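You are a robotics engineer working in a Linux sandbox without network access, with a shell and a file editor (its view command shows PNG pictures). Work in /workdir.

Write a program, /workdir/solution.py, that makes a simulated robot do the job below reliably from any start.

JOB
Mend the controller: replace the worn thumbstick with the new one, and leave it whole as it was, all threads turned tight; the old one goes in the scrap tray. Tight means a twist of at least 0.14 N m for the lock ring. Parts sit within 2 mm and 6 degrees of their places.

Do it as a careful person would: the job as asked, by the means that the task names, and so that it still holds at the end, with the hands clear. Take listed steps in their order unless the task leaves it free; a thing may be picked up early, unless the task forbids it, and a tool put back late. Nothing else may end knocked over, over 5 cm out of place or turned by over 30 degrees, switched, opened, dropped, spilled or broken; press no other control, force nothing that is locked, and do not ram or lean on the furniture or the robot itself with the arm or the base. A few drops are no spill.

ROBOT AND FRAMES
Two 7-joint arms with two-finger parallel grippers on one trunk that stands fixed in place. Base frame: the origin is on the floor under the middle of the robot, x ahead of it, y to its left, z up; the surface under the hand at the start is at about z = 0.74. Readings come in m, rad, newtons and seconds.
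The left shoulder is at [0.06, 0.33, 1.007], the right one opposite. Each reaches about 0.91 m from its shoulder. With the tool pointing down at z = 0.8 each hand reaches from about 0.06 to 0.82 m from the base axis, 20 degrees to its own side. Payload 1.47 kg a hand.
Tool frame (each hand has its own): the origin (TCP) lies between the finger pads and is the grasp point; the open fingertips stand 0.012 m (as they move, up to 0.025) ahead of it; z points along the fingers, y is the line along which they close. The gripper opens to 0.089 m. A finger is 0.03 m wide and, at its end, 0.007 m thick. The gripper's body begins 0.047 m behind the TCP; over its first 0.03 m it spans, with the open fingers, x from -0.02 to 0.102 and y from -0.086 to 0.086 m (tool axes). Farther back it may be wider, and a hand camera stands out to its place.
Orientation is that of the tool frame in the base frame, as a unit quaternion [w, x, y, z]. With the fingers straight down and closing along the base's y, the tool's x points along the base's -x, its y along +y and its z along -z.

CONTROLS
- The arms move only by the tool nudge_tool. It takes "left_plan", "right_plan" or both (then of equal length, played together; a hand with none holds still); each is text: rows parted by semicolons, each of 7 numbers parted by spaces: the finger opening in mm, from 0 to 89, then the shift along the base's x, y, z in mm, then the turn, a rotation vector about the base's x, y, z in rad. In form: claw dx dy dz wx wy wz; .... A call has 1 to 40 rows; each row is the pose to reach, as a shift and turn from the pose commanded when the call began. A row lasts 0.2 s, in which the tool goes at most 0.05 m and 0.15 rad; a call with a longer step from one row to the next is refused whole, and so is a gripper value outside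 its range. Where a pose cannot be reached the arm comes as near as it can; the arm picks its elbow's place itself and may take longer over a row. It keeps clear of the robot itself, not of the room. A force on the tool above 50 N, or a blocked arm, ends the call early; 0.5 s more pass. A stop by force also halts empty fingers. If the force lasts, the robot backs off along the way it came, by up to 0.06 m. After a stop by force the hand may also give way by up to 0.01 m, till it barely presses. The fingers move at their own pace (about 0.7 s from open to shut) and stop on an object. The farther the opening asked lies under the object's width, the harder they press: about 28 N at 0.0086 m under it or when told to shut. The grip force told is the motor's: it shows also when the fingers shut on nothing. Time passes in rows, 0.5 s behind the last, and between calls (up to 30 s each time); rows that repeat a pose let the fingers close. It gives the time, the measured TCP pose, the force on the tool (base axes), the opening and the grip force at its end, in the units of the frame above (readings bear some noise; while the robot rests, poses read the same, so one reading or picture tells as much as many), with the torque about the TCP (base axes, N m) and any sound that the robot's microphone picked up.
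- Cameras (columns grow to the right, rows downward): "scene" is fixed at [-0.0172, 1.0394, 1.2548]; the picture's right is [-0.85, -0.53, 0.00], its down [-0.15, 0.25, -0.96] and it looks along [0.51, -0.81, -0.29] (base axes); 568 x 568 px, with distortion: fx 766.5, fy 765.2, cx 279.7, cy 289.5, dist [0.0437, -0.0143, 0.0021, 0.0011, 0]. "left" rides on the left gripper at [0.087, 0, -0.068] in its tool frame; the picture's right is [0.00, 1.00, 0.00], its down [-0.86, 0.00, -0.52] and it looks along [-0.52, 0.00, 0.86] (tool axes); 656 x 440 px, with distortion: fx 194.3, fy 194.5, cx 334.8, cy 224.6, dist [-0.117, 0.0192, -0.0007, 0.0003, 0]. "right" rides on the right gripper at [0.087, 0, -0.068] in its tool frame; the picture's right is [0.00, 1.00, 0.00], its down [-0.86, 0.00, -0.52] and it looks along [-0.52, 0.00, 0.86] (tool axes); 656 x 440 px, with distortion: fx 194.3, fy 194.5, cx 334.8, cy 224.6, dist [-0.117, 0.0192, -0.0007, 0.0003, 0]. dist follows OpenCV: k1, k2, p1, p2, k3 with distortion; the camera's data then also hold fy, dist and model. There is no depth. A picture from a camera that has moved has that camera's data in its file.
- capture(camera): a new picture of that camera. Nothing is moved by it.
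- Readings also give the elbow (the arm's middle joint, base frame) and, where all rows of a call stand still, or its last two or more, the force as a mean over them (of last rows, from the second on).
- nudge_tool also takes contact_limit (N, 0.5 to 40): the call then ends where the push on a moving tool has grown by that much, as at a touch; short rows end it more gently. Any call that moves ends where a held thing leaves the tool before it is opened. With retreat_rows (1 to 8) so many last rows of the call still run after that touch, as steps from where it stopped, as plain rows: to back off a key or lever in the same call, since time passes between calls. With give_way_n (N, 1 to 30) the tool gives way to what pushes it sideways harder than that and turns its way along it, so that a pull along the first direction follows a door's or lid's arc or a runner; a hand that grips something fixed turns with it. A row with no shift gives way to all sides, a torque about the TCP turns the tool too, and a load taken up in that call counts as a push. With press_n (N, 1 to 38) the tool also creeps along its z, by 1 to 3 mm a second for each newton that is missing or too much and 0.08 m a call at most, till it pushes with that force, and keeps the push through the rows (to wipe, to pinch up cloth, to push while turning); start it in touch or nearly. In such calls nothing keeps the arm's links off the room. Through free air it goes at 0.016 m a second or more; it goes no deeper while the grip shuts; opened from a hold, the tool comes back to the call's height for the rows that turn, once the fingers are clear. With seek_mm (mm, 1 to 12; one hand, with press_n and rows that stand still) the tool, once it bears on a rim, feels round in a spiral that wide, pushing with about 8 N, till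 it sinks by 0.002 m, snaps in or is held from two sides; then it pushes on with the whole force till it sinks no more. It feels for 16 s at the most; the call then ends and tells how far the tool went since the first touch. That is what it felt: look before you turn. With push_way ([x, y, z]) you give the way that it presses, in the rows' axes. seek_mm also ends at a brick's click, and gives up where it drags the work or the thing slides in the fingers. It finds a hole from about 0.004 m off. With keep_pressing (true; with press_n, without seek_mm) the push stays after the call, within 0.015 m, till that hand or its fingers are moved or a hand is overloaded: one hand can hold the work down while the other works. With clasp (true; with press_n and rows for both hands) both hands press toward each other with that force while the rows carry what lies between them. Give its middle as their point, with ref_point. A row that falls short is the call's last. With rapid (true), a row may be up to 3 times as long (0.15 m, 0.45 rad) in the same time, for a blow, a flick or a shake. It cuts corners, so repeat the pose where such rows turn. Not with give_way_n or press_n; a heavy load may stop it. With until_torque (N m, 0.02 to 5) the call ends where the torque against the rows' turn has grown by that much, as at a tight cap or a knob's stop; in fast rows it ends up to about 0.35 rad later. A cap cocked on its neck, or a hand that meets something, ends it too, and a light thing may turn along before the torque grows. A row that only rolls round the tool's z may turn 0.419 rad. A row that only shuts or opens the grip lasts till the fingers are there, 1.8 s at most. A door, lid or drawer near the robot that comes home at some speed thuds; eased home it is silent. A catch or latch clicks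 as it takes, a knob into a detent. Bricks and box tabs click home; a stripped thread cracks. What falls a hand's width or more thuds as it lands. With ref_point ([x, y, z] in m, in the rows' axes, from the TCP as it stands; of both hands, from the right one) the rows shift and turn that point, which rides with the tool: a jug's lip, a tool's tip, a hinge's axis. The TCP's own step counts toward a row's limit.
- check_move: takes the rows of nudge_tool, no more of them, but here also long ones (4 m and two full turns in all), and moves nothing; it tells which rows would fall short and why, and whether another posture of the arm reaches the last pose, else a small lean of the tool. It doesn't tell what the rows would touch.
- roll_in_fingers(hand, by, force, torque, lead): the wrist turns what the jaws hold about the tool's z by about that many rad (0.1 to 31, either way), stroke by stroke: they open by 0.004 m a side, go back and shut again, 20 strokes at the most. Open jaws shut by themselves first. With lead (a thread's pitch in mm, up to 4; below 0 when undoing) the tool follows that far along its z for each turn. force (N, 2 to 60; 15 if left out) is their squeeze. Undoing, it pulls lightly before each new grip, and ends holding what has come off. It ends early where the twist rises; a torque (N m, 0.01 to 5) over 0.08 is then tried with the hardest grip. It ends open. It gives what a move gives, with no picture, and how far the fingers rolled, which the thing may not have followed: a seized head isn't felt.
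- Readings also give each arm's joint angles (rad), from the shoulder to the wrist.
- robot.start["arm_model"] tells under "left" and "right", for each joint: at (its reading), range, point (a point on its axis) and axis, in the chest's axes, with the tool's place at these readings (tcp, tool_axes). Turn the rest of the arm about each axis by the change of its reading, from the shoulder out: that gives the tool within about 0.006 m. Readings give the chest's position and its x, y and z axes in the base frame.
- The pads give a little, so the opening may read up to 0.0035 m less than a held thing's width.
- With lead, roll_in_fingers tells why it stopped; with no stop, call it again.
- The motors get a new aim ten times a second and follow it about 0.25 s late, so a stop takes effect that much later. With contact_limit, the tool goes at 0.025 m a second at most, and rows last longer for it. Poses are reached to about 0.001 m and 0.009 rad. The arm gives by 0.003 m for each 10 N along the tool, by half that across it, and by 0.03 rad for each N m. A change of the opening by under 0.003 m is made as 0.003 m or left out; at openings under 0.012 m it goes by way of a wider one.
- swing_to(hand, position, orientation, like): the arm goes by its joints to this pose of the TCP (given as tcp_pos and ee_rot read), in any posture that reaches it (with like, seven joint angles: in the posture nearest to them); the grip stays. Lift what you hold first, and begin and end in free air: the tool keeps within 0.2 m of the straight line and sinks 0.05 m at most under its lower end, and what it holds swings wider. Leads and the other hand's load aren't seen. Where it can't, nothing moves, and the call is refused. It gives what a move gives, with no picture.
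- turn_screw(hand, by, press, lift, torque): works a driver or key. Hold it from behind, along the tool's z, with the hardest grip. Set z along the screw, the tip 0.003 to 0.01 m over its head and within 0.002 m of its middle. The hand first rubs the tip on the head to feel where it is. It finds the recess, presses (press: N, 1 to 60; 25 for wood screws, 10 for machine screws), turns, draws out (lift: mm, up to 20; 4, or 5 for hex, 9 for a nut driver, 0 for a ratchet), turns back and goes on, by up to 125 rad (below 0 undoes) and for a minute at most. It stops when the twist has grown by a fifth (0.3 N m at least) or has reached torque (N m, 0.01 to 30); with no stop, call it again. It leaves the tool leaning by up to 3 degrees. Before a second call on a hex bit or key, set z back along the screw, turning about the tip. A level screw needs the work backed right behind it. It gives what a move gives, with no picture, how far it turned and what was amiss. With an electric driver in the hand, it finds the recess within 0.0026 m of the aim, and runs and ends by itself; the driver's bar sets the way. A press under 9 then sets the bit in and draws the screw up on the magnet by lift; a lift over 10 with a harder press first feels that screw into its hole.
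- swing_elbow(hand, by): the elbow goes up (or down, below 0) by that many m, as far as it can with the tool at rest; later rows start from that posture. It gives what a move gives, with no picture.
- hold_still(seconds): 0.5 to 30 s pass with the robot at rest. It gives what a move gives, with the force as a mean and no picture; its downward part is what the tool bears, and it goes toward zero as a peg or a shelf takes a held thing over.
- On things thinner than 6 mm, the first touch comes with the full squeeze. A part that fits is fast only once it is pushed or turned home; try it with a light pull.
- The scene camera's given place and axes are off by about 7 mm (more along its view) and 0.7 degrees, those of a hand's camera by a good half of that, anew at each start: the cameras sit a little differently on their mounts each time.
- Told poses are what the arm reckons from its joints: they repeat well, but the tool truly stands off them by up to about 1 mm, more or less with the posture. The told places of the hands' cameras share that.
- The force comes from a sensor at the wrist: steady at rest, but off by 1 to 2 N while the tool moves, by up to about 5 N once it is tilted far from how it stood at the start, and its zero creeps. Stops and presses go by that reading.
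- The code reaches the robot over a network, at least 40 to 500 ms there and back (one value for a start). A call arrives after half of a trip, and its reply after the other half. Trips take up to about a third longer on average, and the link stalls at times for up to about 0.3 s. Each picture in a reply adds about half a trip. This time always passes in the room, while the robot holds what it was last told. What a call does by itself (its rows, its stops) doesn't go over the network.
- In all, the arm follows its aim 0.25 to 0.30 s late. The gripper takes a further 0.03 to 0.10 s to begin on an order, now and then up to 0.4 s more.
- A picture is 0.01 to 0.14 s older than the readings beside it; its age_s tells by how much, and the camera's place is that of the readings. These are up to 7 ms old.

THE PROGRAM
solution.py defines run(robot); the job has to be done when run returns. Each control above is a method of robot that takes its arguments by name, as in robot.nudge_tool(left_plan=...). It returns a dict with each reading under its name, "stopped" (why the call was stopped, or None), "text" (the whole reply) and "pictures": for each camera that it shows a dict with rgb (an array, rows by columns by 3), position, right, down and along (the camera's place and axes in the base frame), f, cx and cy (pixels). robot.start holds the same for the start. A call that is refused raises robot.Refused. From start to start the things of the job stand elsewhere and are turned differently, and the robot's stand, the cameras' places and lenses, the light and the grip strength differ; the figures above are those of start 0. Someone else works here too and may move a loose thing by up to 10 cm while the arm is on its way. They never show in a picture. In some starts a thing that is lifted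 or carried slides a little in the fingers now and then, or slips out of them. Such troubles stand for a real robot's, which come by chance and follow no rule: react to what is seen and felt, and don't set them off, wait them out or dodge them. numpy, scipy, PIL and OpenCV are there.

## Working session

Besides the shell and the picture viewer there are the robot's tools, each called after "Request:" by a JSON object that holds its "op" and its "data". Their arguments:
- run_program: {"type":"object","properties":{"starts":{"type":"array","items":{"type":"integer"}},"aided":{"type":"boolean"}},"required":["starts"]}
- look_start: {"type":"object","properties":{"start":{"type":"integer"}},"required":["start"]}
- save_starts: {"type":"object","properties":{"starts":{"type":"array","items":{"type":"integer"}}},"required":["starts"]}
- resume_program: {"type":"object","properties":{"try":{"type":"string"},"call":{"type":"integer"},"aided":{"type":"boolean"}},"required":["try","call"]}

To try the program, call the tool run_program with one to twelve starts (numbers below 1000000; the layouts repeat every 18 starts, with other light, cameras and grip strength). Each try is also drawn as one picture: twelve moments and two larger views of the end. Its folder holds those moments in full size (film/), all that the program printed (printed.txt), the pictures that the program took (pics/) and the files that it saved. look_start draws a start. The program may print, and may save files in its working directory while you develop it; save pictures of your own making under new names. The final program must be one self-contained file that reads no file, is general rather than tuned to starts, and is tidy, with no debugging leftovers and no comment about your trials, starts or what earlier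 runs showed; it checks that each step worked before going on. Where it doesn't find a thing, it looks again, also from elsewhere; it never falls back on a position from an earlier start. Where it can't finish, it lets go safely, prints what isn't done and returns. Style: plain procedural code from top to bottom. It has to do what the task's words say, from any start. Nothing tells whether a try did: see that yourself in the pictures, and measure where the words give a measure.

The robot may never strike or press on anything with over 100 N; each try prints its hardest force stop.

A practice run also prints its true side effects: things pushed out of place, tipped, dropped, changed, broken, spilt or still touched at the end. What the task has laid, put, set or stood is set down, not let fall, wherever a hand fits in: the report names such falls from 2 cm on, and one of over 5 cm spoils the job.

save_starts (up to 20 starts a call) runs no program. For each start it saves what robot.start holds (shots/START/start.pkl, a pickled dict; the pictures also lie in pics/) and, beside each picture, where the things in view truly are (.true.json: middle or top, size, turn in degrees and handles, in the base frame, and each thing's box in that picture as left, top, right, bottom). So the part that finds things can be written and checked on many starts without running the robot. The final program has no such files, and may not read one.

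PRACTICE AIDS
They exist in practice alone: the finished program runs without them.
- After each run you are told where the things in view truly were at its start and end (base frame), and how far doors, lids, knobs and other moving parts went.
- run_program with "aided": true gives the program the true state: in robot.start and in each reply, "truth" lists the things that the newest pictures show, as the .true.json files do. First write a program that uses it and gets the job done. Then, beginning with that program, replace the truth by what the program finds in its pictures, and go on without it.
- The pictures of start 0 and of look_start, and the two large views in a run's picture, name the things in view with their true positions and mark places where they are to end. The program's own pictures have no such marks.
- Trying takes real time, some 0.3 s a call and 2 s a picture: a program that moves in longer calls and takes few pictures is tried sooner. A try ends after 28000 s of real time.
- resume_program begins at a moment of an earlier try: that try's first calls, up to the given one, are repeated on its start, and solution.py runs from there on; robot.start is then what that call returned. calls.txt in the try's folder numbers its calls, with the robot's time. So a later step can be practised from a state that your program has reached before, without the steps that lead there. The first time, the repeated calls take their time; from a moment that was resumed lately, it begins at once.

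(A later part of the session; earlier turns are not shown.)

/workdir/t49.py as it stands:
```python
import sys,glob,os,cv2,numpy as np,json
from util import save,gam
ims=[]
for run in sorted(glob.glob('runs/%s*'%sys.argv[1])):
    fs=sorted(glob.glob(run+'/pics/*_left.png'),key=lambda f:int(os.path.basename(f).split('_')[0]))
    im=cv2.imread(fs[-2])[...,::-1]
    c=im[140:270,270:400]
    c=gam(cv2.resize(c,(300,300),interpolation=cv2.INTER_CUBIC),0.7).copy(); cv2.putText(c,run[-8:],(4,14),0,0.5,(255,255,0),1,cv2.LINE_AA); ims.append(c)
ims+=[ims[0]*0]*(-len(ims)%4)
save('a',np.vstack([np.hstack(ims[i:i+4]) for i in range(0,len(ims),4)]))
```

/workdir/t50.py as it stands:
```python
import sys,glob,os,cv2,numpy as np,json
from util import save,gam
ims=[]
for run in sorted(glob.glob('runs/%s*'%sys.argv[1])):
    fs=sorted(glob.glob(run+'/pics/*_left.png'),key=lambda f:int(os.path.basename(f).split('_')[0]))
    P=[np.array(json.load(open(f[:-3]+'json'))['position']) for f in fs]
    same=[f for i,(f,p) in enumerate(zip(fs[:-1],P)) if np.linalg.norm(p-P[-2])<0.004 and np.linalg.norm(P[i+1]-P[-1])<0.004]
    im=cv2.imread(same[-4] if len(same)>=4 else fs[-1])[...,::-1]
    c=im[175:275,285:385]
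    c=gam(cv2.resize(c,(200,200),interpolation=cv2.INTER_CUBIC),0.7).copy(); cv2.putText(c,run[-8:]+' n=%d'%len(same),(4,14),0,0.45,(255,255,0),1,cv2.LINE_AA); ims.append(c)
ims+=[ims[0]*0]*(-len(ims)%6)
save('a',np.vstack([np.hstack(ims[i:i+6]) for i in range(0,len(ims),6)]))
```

View /workdir/tmp/a.png

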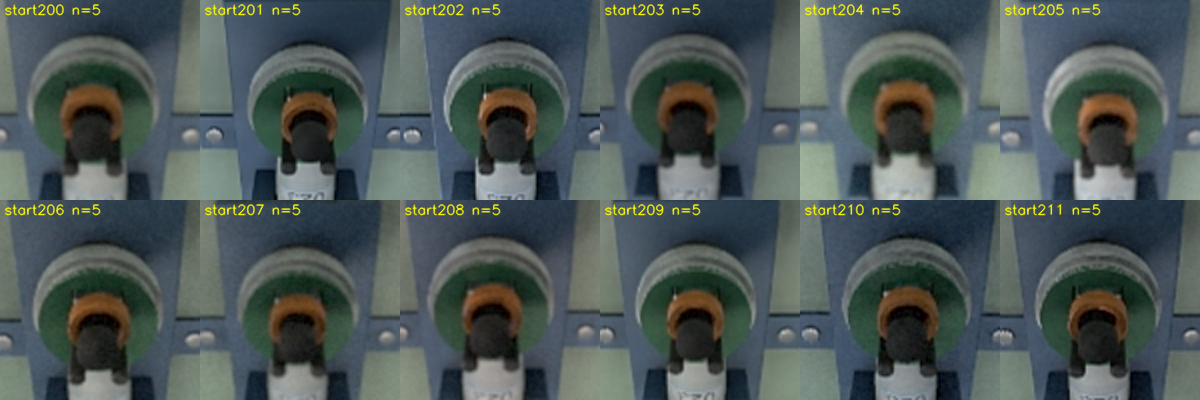

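Request:
{"op": "run_program", "data": {"starts": [212,213,214,215,216,217,3001,4502,7777,12345,54321,99999], "aided": false}}

```text
start 212: the program ran to its end; ended at 584 s after 245 calls; force stops 0; side effects: none; picture: runs/026_start212/film.png
truly, at the start (base frame, m): new thumbstick middle [0.614, -0.181, 0.756], turned -102.0 degrees; face plate middle [0.625, 0.04, 0.798], turned -90.0 degrees; lock ring middle [0.625, 0.04, 0.788], turned -90.0 degrees; worn thumbstick middle [0.632, 0.04, 0.8], turned -90.0 degrees; scrap tray top [0.465, -0.114, 0.744], turned -113.0 degrees; scrap tray middle [0.465, -0.114, 0.753], turned -113.0 degrees
truly, at the end (base frame, m): new thumbstick middle [0.632, 0.04, 0.801], turned -90.0 degrees; face plate middle [0.625, 0.04, 0.798], turned -90.0 degrees; lock ring middle [0.625, 0.04, 0.788], turned -90.0 degrees; worn thumbstick middle [0.461, -0.108, 0.76], turned -138.0 degrees; scrap tray top [0.465, -0.114, 0.744], turned -113.0 degrees; scrap tray middle [0.465, -0.114, 0.753], turned -113.0 degrees; leaflet middle [0.913, -0.04, 0.873], turned -93.0 degrees
The controller is mended, and the worn thumbstick is in the scrap tray.

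start 213: the program ran to its end; ended at 544 s after 233 calls; force stops 0; side effects: none; picture: runs/026_start213/film.png
truly, at the start (base frame, m): new thumbstick middle [0.54, -0.132, 0.756], turned -5.0 degrees; face plate middle [0.625, 0.09, 0.798], turned -90.0 degrees; lock ring middle [0.625, 0.09, 0.788], turned -90.0 degrees; worn thumbstick middle [0.632, 0.09, 0.8], turned -90.0 degrees; scrap tray top [0.674, -0.08, 0.744], turned 61.0 degrees; scrap tray middle [0.674, -0.08, 0.753], turned 61.0 degrees
truly, at the end (base frame, m): new thumbstick middle [0.632, 0.09, 0.801], turned 0.0 degrees; face plate middle [0.625, 0.09, 0.798], turned -90.0 degrees; lock ring middle [0.625, 0.09, 0.788], turned -89.0 degrees; worn thumbstick middle [0.669, -0.076, 0.76], turned -124.0 degrees; scrap tray top [0.675, -0.08, 0.744], turned 61.0 degrees; scrap tray middle [0.675, -0.08, 0.753], turned 61.0 degrees; leaflet middle [0.89, 0.134, 0.873], turned -82.0 degrees
The controller is mended, and the worn thumbstick is in the scrap tray.

start 214: the program ran to its end; ended at 585 s after 251 calls; force stops 0; side effects: none; picture: runs/026_start214/film.png
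truly, at the start (base frame, m): new thumbstick middle [0.607, -0.169, 0.756], turned -15.0 degrees; face plate middle [0.675, 0.14, 0.798], turned -90.0 degrees; lock ring middle [0.675, 0.14, 0.788], turned -90.0 degrees; worn thumbstick middle [0.682, 0.14, 0.8], turned -90.0 degrees; scrap tray top [0.639, -0.017, 0.744], turned 118.0 degrees; scrap tray middle [0.639, -0.017, 0.753], turned 118.0 degrees
truly, at the end (base frame, m): new thumbstick middle [0.682, 0.14, 0.801], turned 0.0 degrees; face plate middle [0.675, 0.14, 0.798], turned -90.0 degrees; lock ring middle [0.675, 0.14, 0.788], turned -92.0 degrees; worn thumbstick middle [0.633, -0.014, 0.76], turned -121.0 degrees; scrap tray top [0.639, -0.017, 0.744], turned 118.0 degrees; leaflet middle [0.873, 0.191, 0.873], turned -77.0 degrees; scrap tray middle [0.639, -0.017, 0.753], turned 118.0 degrees
The controller is mended, and the worn thumbstick is in the scrap tray.

start 215: the program ran to its end; ended at 605 s after 238 calls; force stops 0; side effects: none; picture: runs/026_start215/film.png
truly, at the start (base frame, m): new thumbstick middle [0.571, -0.076, 0.756], turned -140.0 degrees; face plate middle [0.675, 0.04, 0.798], turned -90.0 degrees; lock ring middle [0.675, 0.04, 0.788], turned -90.0 degrees; worn thumbstick middle [0.682, 0.04, 0.8], turned -90.0 degrees; scrap tray top [0.697, -0.173, 0.744], turned -96.0 degrees; scrap tray middle [0.697, -0.173, 0.753], turned -96.0 degrees
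truly, at the end (base frame, m): new thumbstick middle [0.682, 0.04, 0.801], turned -179.0 degrees; face plate middle [0.675, 0.04, 0.798], turned -89.0 degrees; lock ring middle [0.675, 0.04, 0.788], turned -90.0 degrees; worn thumbstick middle [0.698, -0.174, 0.76], turned -129.0 degrees; scrap tray top [0.698, -0.173, 0.744], turned -96.0 degrees; leaflet middle [0.909, 0.053, 0.873], turned -91.0 degrees; scrap tray middle [0.698, -0.173, 0.753], turned -96.0 degrees
The controller is mended, and the worn thumbstick is in the scrap tray.

start 216: the program ran to its end; ended at 608 s after 244 calls; force stops 0; side effects: none; picture: runs/026_start216/film.png
truly, at the start (base frame, m): new thumbstick middle [0.713, 0.22, 0.756], turned 160.0 degrees; face plate middle [0.675, 0.14, 0.798], turned -90.0 degrees; lock ring middle [0.675, 0.14, 0.788], turned -90.0 degrees; worn thumbstick middle [0.682, 0.14, 0.8], turned -90.0 degrees; scrap tray top [0.581, -0.006, 0.744], turned -85.0 degrees; scrap tray middle [0.581, -0.006, 0.753], turned -85.0 degrees
truly, at the end (base frame, m): new thumbstick middle [0.682, 0.14, 0.801], turned -180.0 degrees; face plate middle [0.675, 0.14, 0.798], turned -90.0 degrees; lock ring middle [0.675, 0.14, 0.788], turned -90.0 degrees; worn thumbstick middle [0.574, -0.002, 0.76], turned -123.0 degrees; scrap tray top [0.581, -0.006, 0.744], turned -85.0 degrees; leaflet middle [0.908, 0.118, 0.873], turned -84.0 degrees; scrap tray middle [0.581, -0.006, 0.753], turned -85.0 degrees
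The controller is mended, and the worn thumbstick is in the scrap tray.

start 217: the program ran to its end; ended at 583 s after 229 calls; force stops 0; side effects: none; picture: runs/026_start217/film.png
truly, at the start (base frame, m): new thumbstick middle [0.581, -0.004, 0.756], turned 81.0 degrees; face plate middle [0.625, 0.14, 0.798], turned -90.0 degrees; lock ring middle [0.625, 0.14, 0.788], turned -90.0 degrees; worn thumbstick middle [0.632, 0.14, 0.8], turned -90.0 degrees; scrap tray top [0.642, -0.125, 0.744], turned 78.0 degrees; scrap tray middle [0.642, -0.125, 0.753], turned 78.0 degrees
truly, at the end (base frame, m): new thumbstick middle [0.632, 0.14, 0.801], turned 90.0 degrees; face plate middle [0.625, 0.14, 0.798], turned -90.0 degrees; lock ring middle [0.625, 0.14, 0.788], turned -90.0 degrees; worn thumbstick middle [0.638, -0.122, 0.76], turned -128.0 degrees; scrap tray top [0.642, -0.126, 0.744], turned 78.0 degrees; leaflet middle [0.863, 0.058, 0.873], turned -106.0 degrees; scrap tray middle [0.642, -0.126, 0.753], turned 78.0 degrees
The controller is mended, and the worn thumbstick is in the scrap tray.

start 3001: the program ran to its end; ended at 597 s after 257 calls; force stops 0; side effects: none; picture: runs/026_start3001/film.png
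truly, at the start (base frame, m): new thumbstick middle [0.705, -0.013, 0.756], turned 165.0 degrees; face plate middle [0.675, 0.04, 0.798], turned -90.0 degrees; lock ring middle [0.675, 0.04, 0.788], turned -90.0 degrees; worn thumbstick middle [0.682, 0.04, 0.8], turned -90.0 degrees; scrap tray top [0.613, -0.089, 0.744], turned 88.0 degrees; scrap tray middle [0.613, -0.089, 0.753], turned 88.0 degrees
truly, at the end (base frame, m): new thumbstick middle [0.682, 0.04, 0.801], turned -180.0 degrees; face plate middle [0.675, 0.04, 0.798], turned -90.0 degrees; lock ring middle [0.675, 0.04, 0.788], turned -89.0 degrees; worn thumbstick middle [0.608, -0.084, 0.76], turned -127.0 degrees; scrap tray top [0.613, -0.089, 0.744], turned 88.0 degrees; scrap tray middle [0.613, -0.089, 0.753], turned 88.0 degrees; leaflet middle [0.916, 0.118, 0.873], turned -99.0 degrees
The controller is mended, and the worn thumbstick is in the scrap tray.

start 4502: the program ran to its end; ended at 650 s after 264 calls; force stops 0; side effects: none; picture: runs/026_start4502/film.png
truly, at the start (base frame, m): new thumbstick middle [0.535, 0.025, 0.756], turned 61.0 degrees; face plate middle [0.625, 0.09, 0.798], turned -90.0 degrees; lock ring middle [0.625, 0.09, 0.788], turned -90.0 degrees; worn thumbstick middle [0.632, 0.09, 0.8], turned -90.0 degrees; scrap tray top [0.601, -0.104, 0.744], turned -43.0 degrees; scrap tray middle [0.601, -0.104, 0.753], turned -43.0 degrees
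truly, at the end (base frame, m): new thumbstick middle [0.632, 0.09, 0.8], turned 90.0 degrees; face plate middle [0.625, 0.09, 0.798], turned -90.0 degrees; lock ring middle [0.625, 0.09, 0.788], turned -86.0 degrees; worn thumbstick middle [0.595, -0.1, 0.76], turned -129.0 degrees; scrap tray top [0.601, -0.104, 0.744], turned -43.0 degrees; scrap tray middle [0.601, -0.104, 0.753], turned -43.0 degrees; leaflet middle [0.869, -0.049, 0.873], turned -99.0 degrees
The controller is mended, and the worn thumbstick is in the scrap tray.

start 7777: the program ran to its end; ended at 552 s after 235 calls; force stops 0; side effects: none; picture: runs/026_start7777/film.png
truly, at the start (base frame, m): new thumbstick middle [0.581, -0.005, 0.756], turned 81.0 degrees; face plate middle [0.625, 0.14, 0.798], turned -90.0 degrees; lock ring middle [0.625, 0.14, 0.788], turned -90.0 degrees; worn thumbstick middle [0.632, 0.14, 0.8], turned -90.0 degrees; scrap tray top [0.642, -0.126, 0.744], turned 78.0 degrees
truly, at the end (base frame, m): new thumbstick middle [0.632, 0.14, 0.801], turned 91.0 degrees; face plate middle [0.626, 0.14, 0.798], turned -90.0 degrees; lock ring middle [0.625, 0.14, 0.788], turned -89.0 degrees; worn thumbstick middle [0.638, -0.122, 0.76], turned -129.0 degrees; scrap tray top [0.642, -0.126, 0.744], turned 78.0 degrees; leaflet middle [0.863, 0.057, 0.873], turned -106.0 degrees; scrap tray middle [0.642, -0.126, 0.753], turned 78.0 degrees
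The controller is mended, and the worn thumbstick is in the scrap tray.

start 12345: the program ran to its end; ended at 691 s after 239 calls; force stops 0; side effects: none; picture: runs/026_start12345/film.png
truly, at the start (base frame, m): new thumbstick middle [0.54, -0.132, 0.756], turned -5.0 degrees; face plate middle [0.625, 0.09, 0.798], turned -90.0 degrees; lock ring middle [0.625, 0.09, 0.788], turned -90.0 degrees; worn thumbstick middle [0.632, 0.09, 0.8], turned -90.0 degrees; scrap tray top [0.674, -0.079, 0.744], turned 61.0 degrees; scrap tray middle [0.674, -0.079, 0.753], turned 61.0 degrees
truly, at the end (base frame, m): new thumbstick middle [0.632, 0.09, 0.801], turned 0.0 degrees; face plate middle [0.625, 0.09, 0.798], turned -89.0 degrees; lock ring middle [0.625, 0.09, 0.788], turned -91.0 degrees; worn thumbstick middle [0.669, -0.076, 0.76], turned -124.0 degrees; scrap tray top [0.674, -0.079, 0.744], turned 61.0 degrees; scrap tray middle [0.674, -0.079, 0.753], turned 61.0 degrees; leaflet middle [0.89, 0.135, 0.873], turned -82.0 degrees
The controller is mended, and the worn thumbstick is in the scrap tray.

start 54321: the program ran to its end; ended at 568 s after 217 calls; force stops 0; side effects: none; picture: runs/026_start54321/film.png
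truly, at the start (base frame, m): new thumbstick middle [0.54, -0.132, 0.756], turned -5.0 degrees; face plate middle [0.625, 0.09, 0.798], turned -90.0 degrees; lock ring middle [0.625, 0.09, 0.788], turned -90.0 degrees; worn thumbstick middle [0.632, 0.09, 0.8], turned -90.0 degrees; scrap tray top [0.674, -0.079, 0.744], turned 61.0 degrees; scrap tray middle [0.674, -0.079, 0.753], turned 61.0 degrees
truly, at the end (base frame, m): new thumbstick middle [0.632, 0.091, 0.801], turned 0.0 degrees; face plate middle [0.625, 0.09, 0.798], turned -89.0 degrees; lock ring middle [0.625, 0.09, 0.788], turned -88.0 degrees; worn thumbstick middle [0.669, -0.076, 0.76], turned -123.0 degrees; scrap tray top [0.675, -0.08, 0.744], turned 61.0 degrees; scrap tray middle [0.675, -0.08, 0.753], turned 61.0 degrees; leaflet middle [0.89, 0.135, 0.873], turned -82.0 degrees
The controller is mended, and the worn thumbstick is in the scrap tray.

start 99999: the program ran to its end; ended at 613 s after 235 calls; force stops 0; side effects: none; picture: runs/026_start99999/film.png
truly, at the start (base frame, m): new thumbstick middle [0.53, 0.227, 0.756], turned 86.0 degrees; face plate middle [0.575, 0.09, 0.798], turned -90.0 degrees; lock ring middle [0.575, 0.09, 0.788], turned -90.0 degrees; worn thumbstick middle [0.582, 0.09, 0.8], turned -90.0 degrees; scrap tray top [0.473, -0.205, 0.744], turned 138.0 degrees; scrap tray middle [0.473, -0.205, 0.753], turned 138.0 degrees; leaflet middle [0.812, 0.031, 0.873], turned -85.0 degrees
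truly, at the end (base frame, m): new thumbstick middle [0.582, 0.09, 0.8], turned 90.0 degrees; face plate middle [0.574, 0.09, 0.798], turned -90.0 degrees; lock ring middle [0.575, 0.09, 0.788], turned -86.0 degrees; worn thumbstick middle [0.471, -0.198, 0.76], turned -142.0 degrees; scrap tray top [0.473, -0.205, 0.744], turned 138.0 degrees; leaflet middle [0.812, 0.031, 0.873], turned -85.0 degrees; scrap tray middle [0.473, -0.205, 0.753], turned 138.0 degrees
The controller is mended, and the worn thumbstick is in the scrap tray.
```

```bash
cd /workdir && python t49.py 026 && cp tmp/a.png tmp/b.png && python t50.py 026 && python - <<'EOF'
import cv2,numpy as np
a=cv2.imread('tmp/a.png'); b=cv2.imread('tmp/b.png')
tiles=[cv2.resize(b[r*300:r*300+300,c*300:c*300+300],(200,200),interpolation=cv2.INTER_AREA) for r in range(3) for c in range(4)]
cv2.imwrite('tmp/c.png',np.vstack([a,np.hstack(tiles[:6]),np.hstack(tiles[6:])]))
EOF
cmp solution.py final.py && cmp solution.py runs/026_start212/solution.py && cmp solution.py runs/025_start200/solution.py && echo same; grep -h -v "is mended" runs/025*/printed.txt runs/026*/printed.txt | head
```

```text
same
```

View /workdir/tmp/c.png

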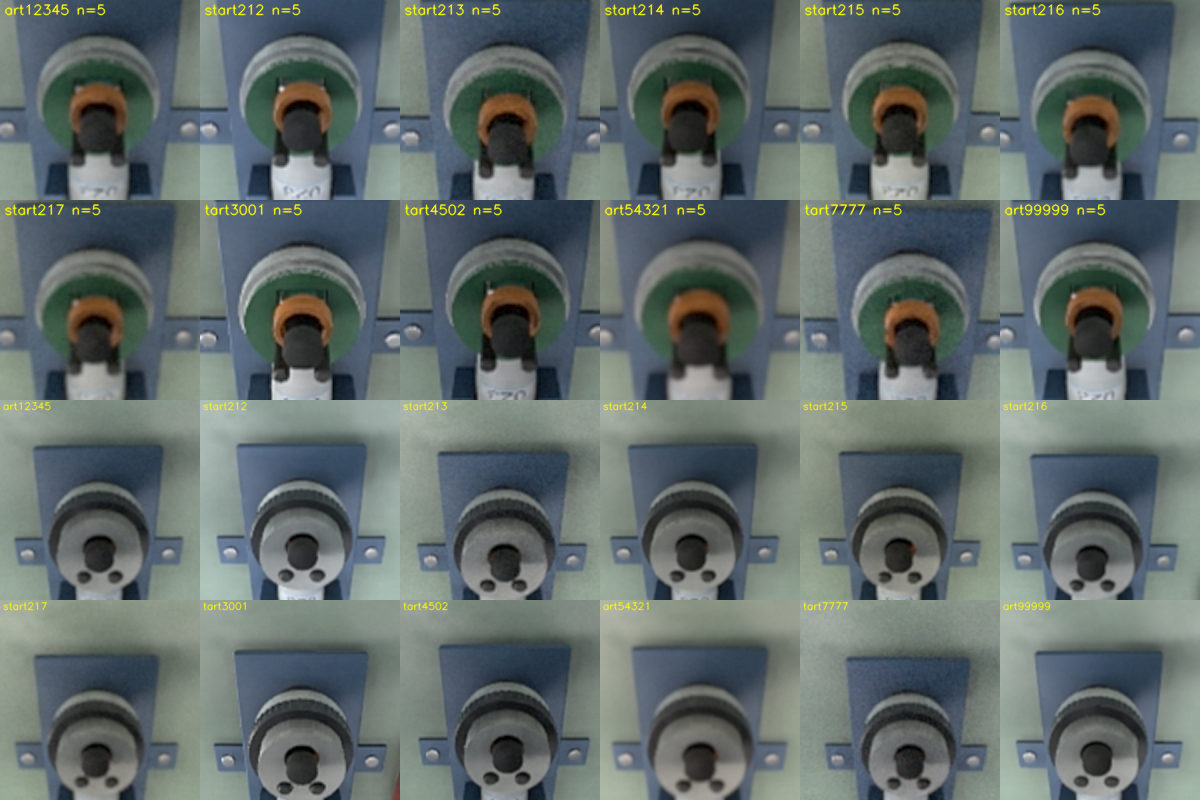

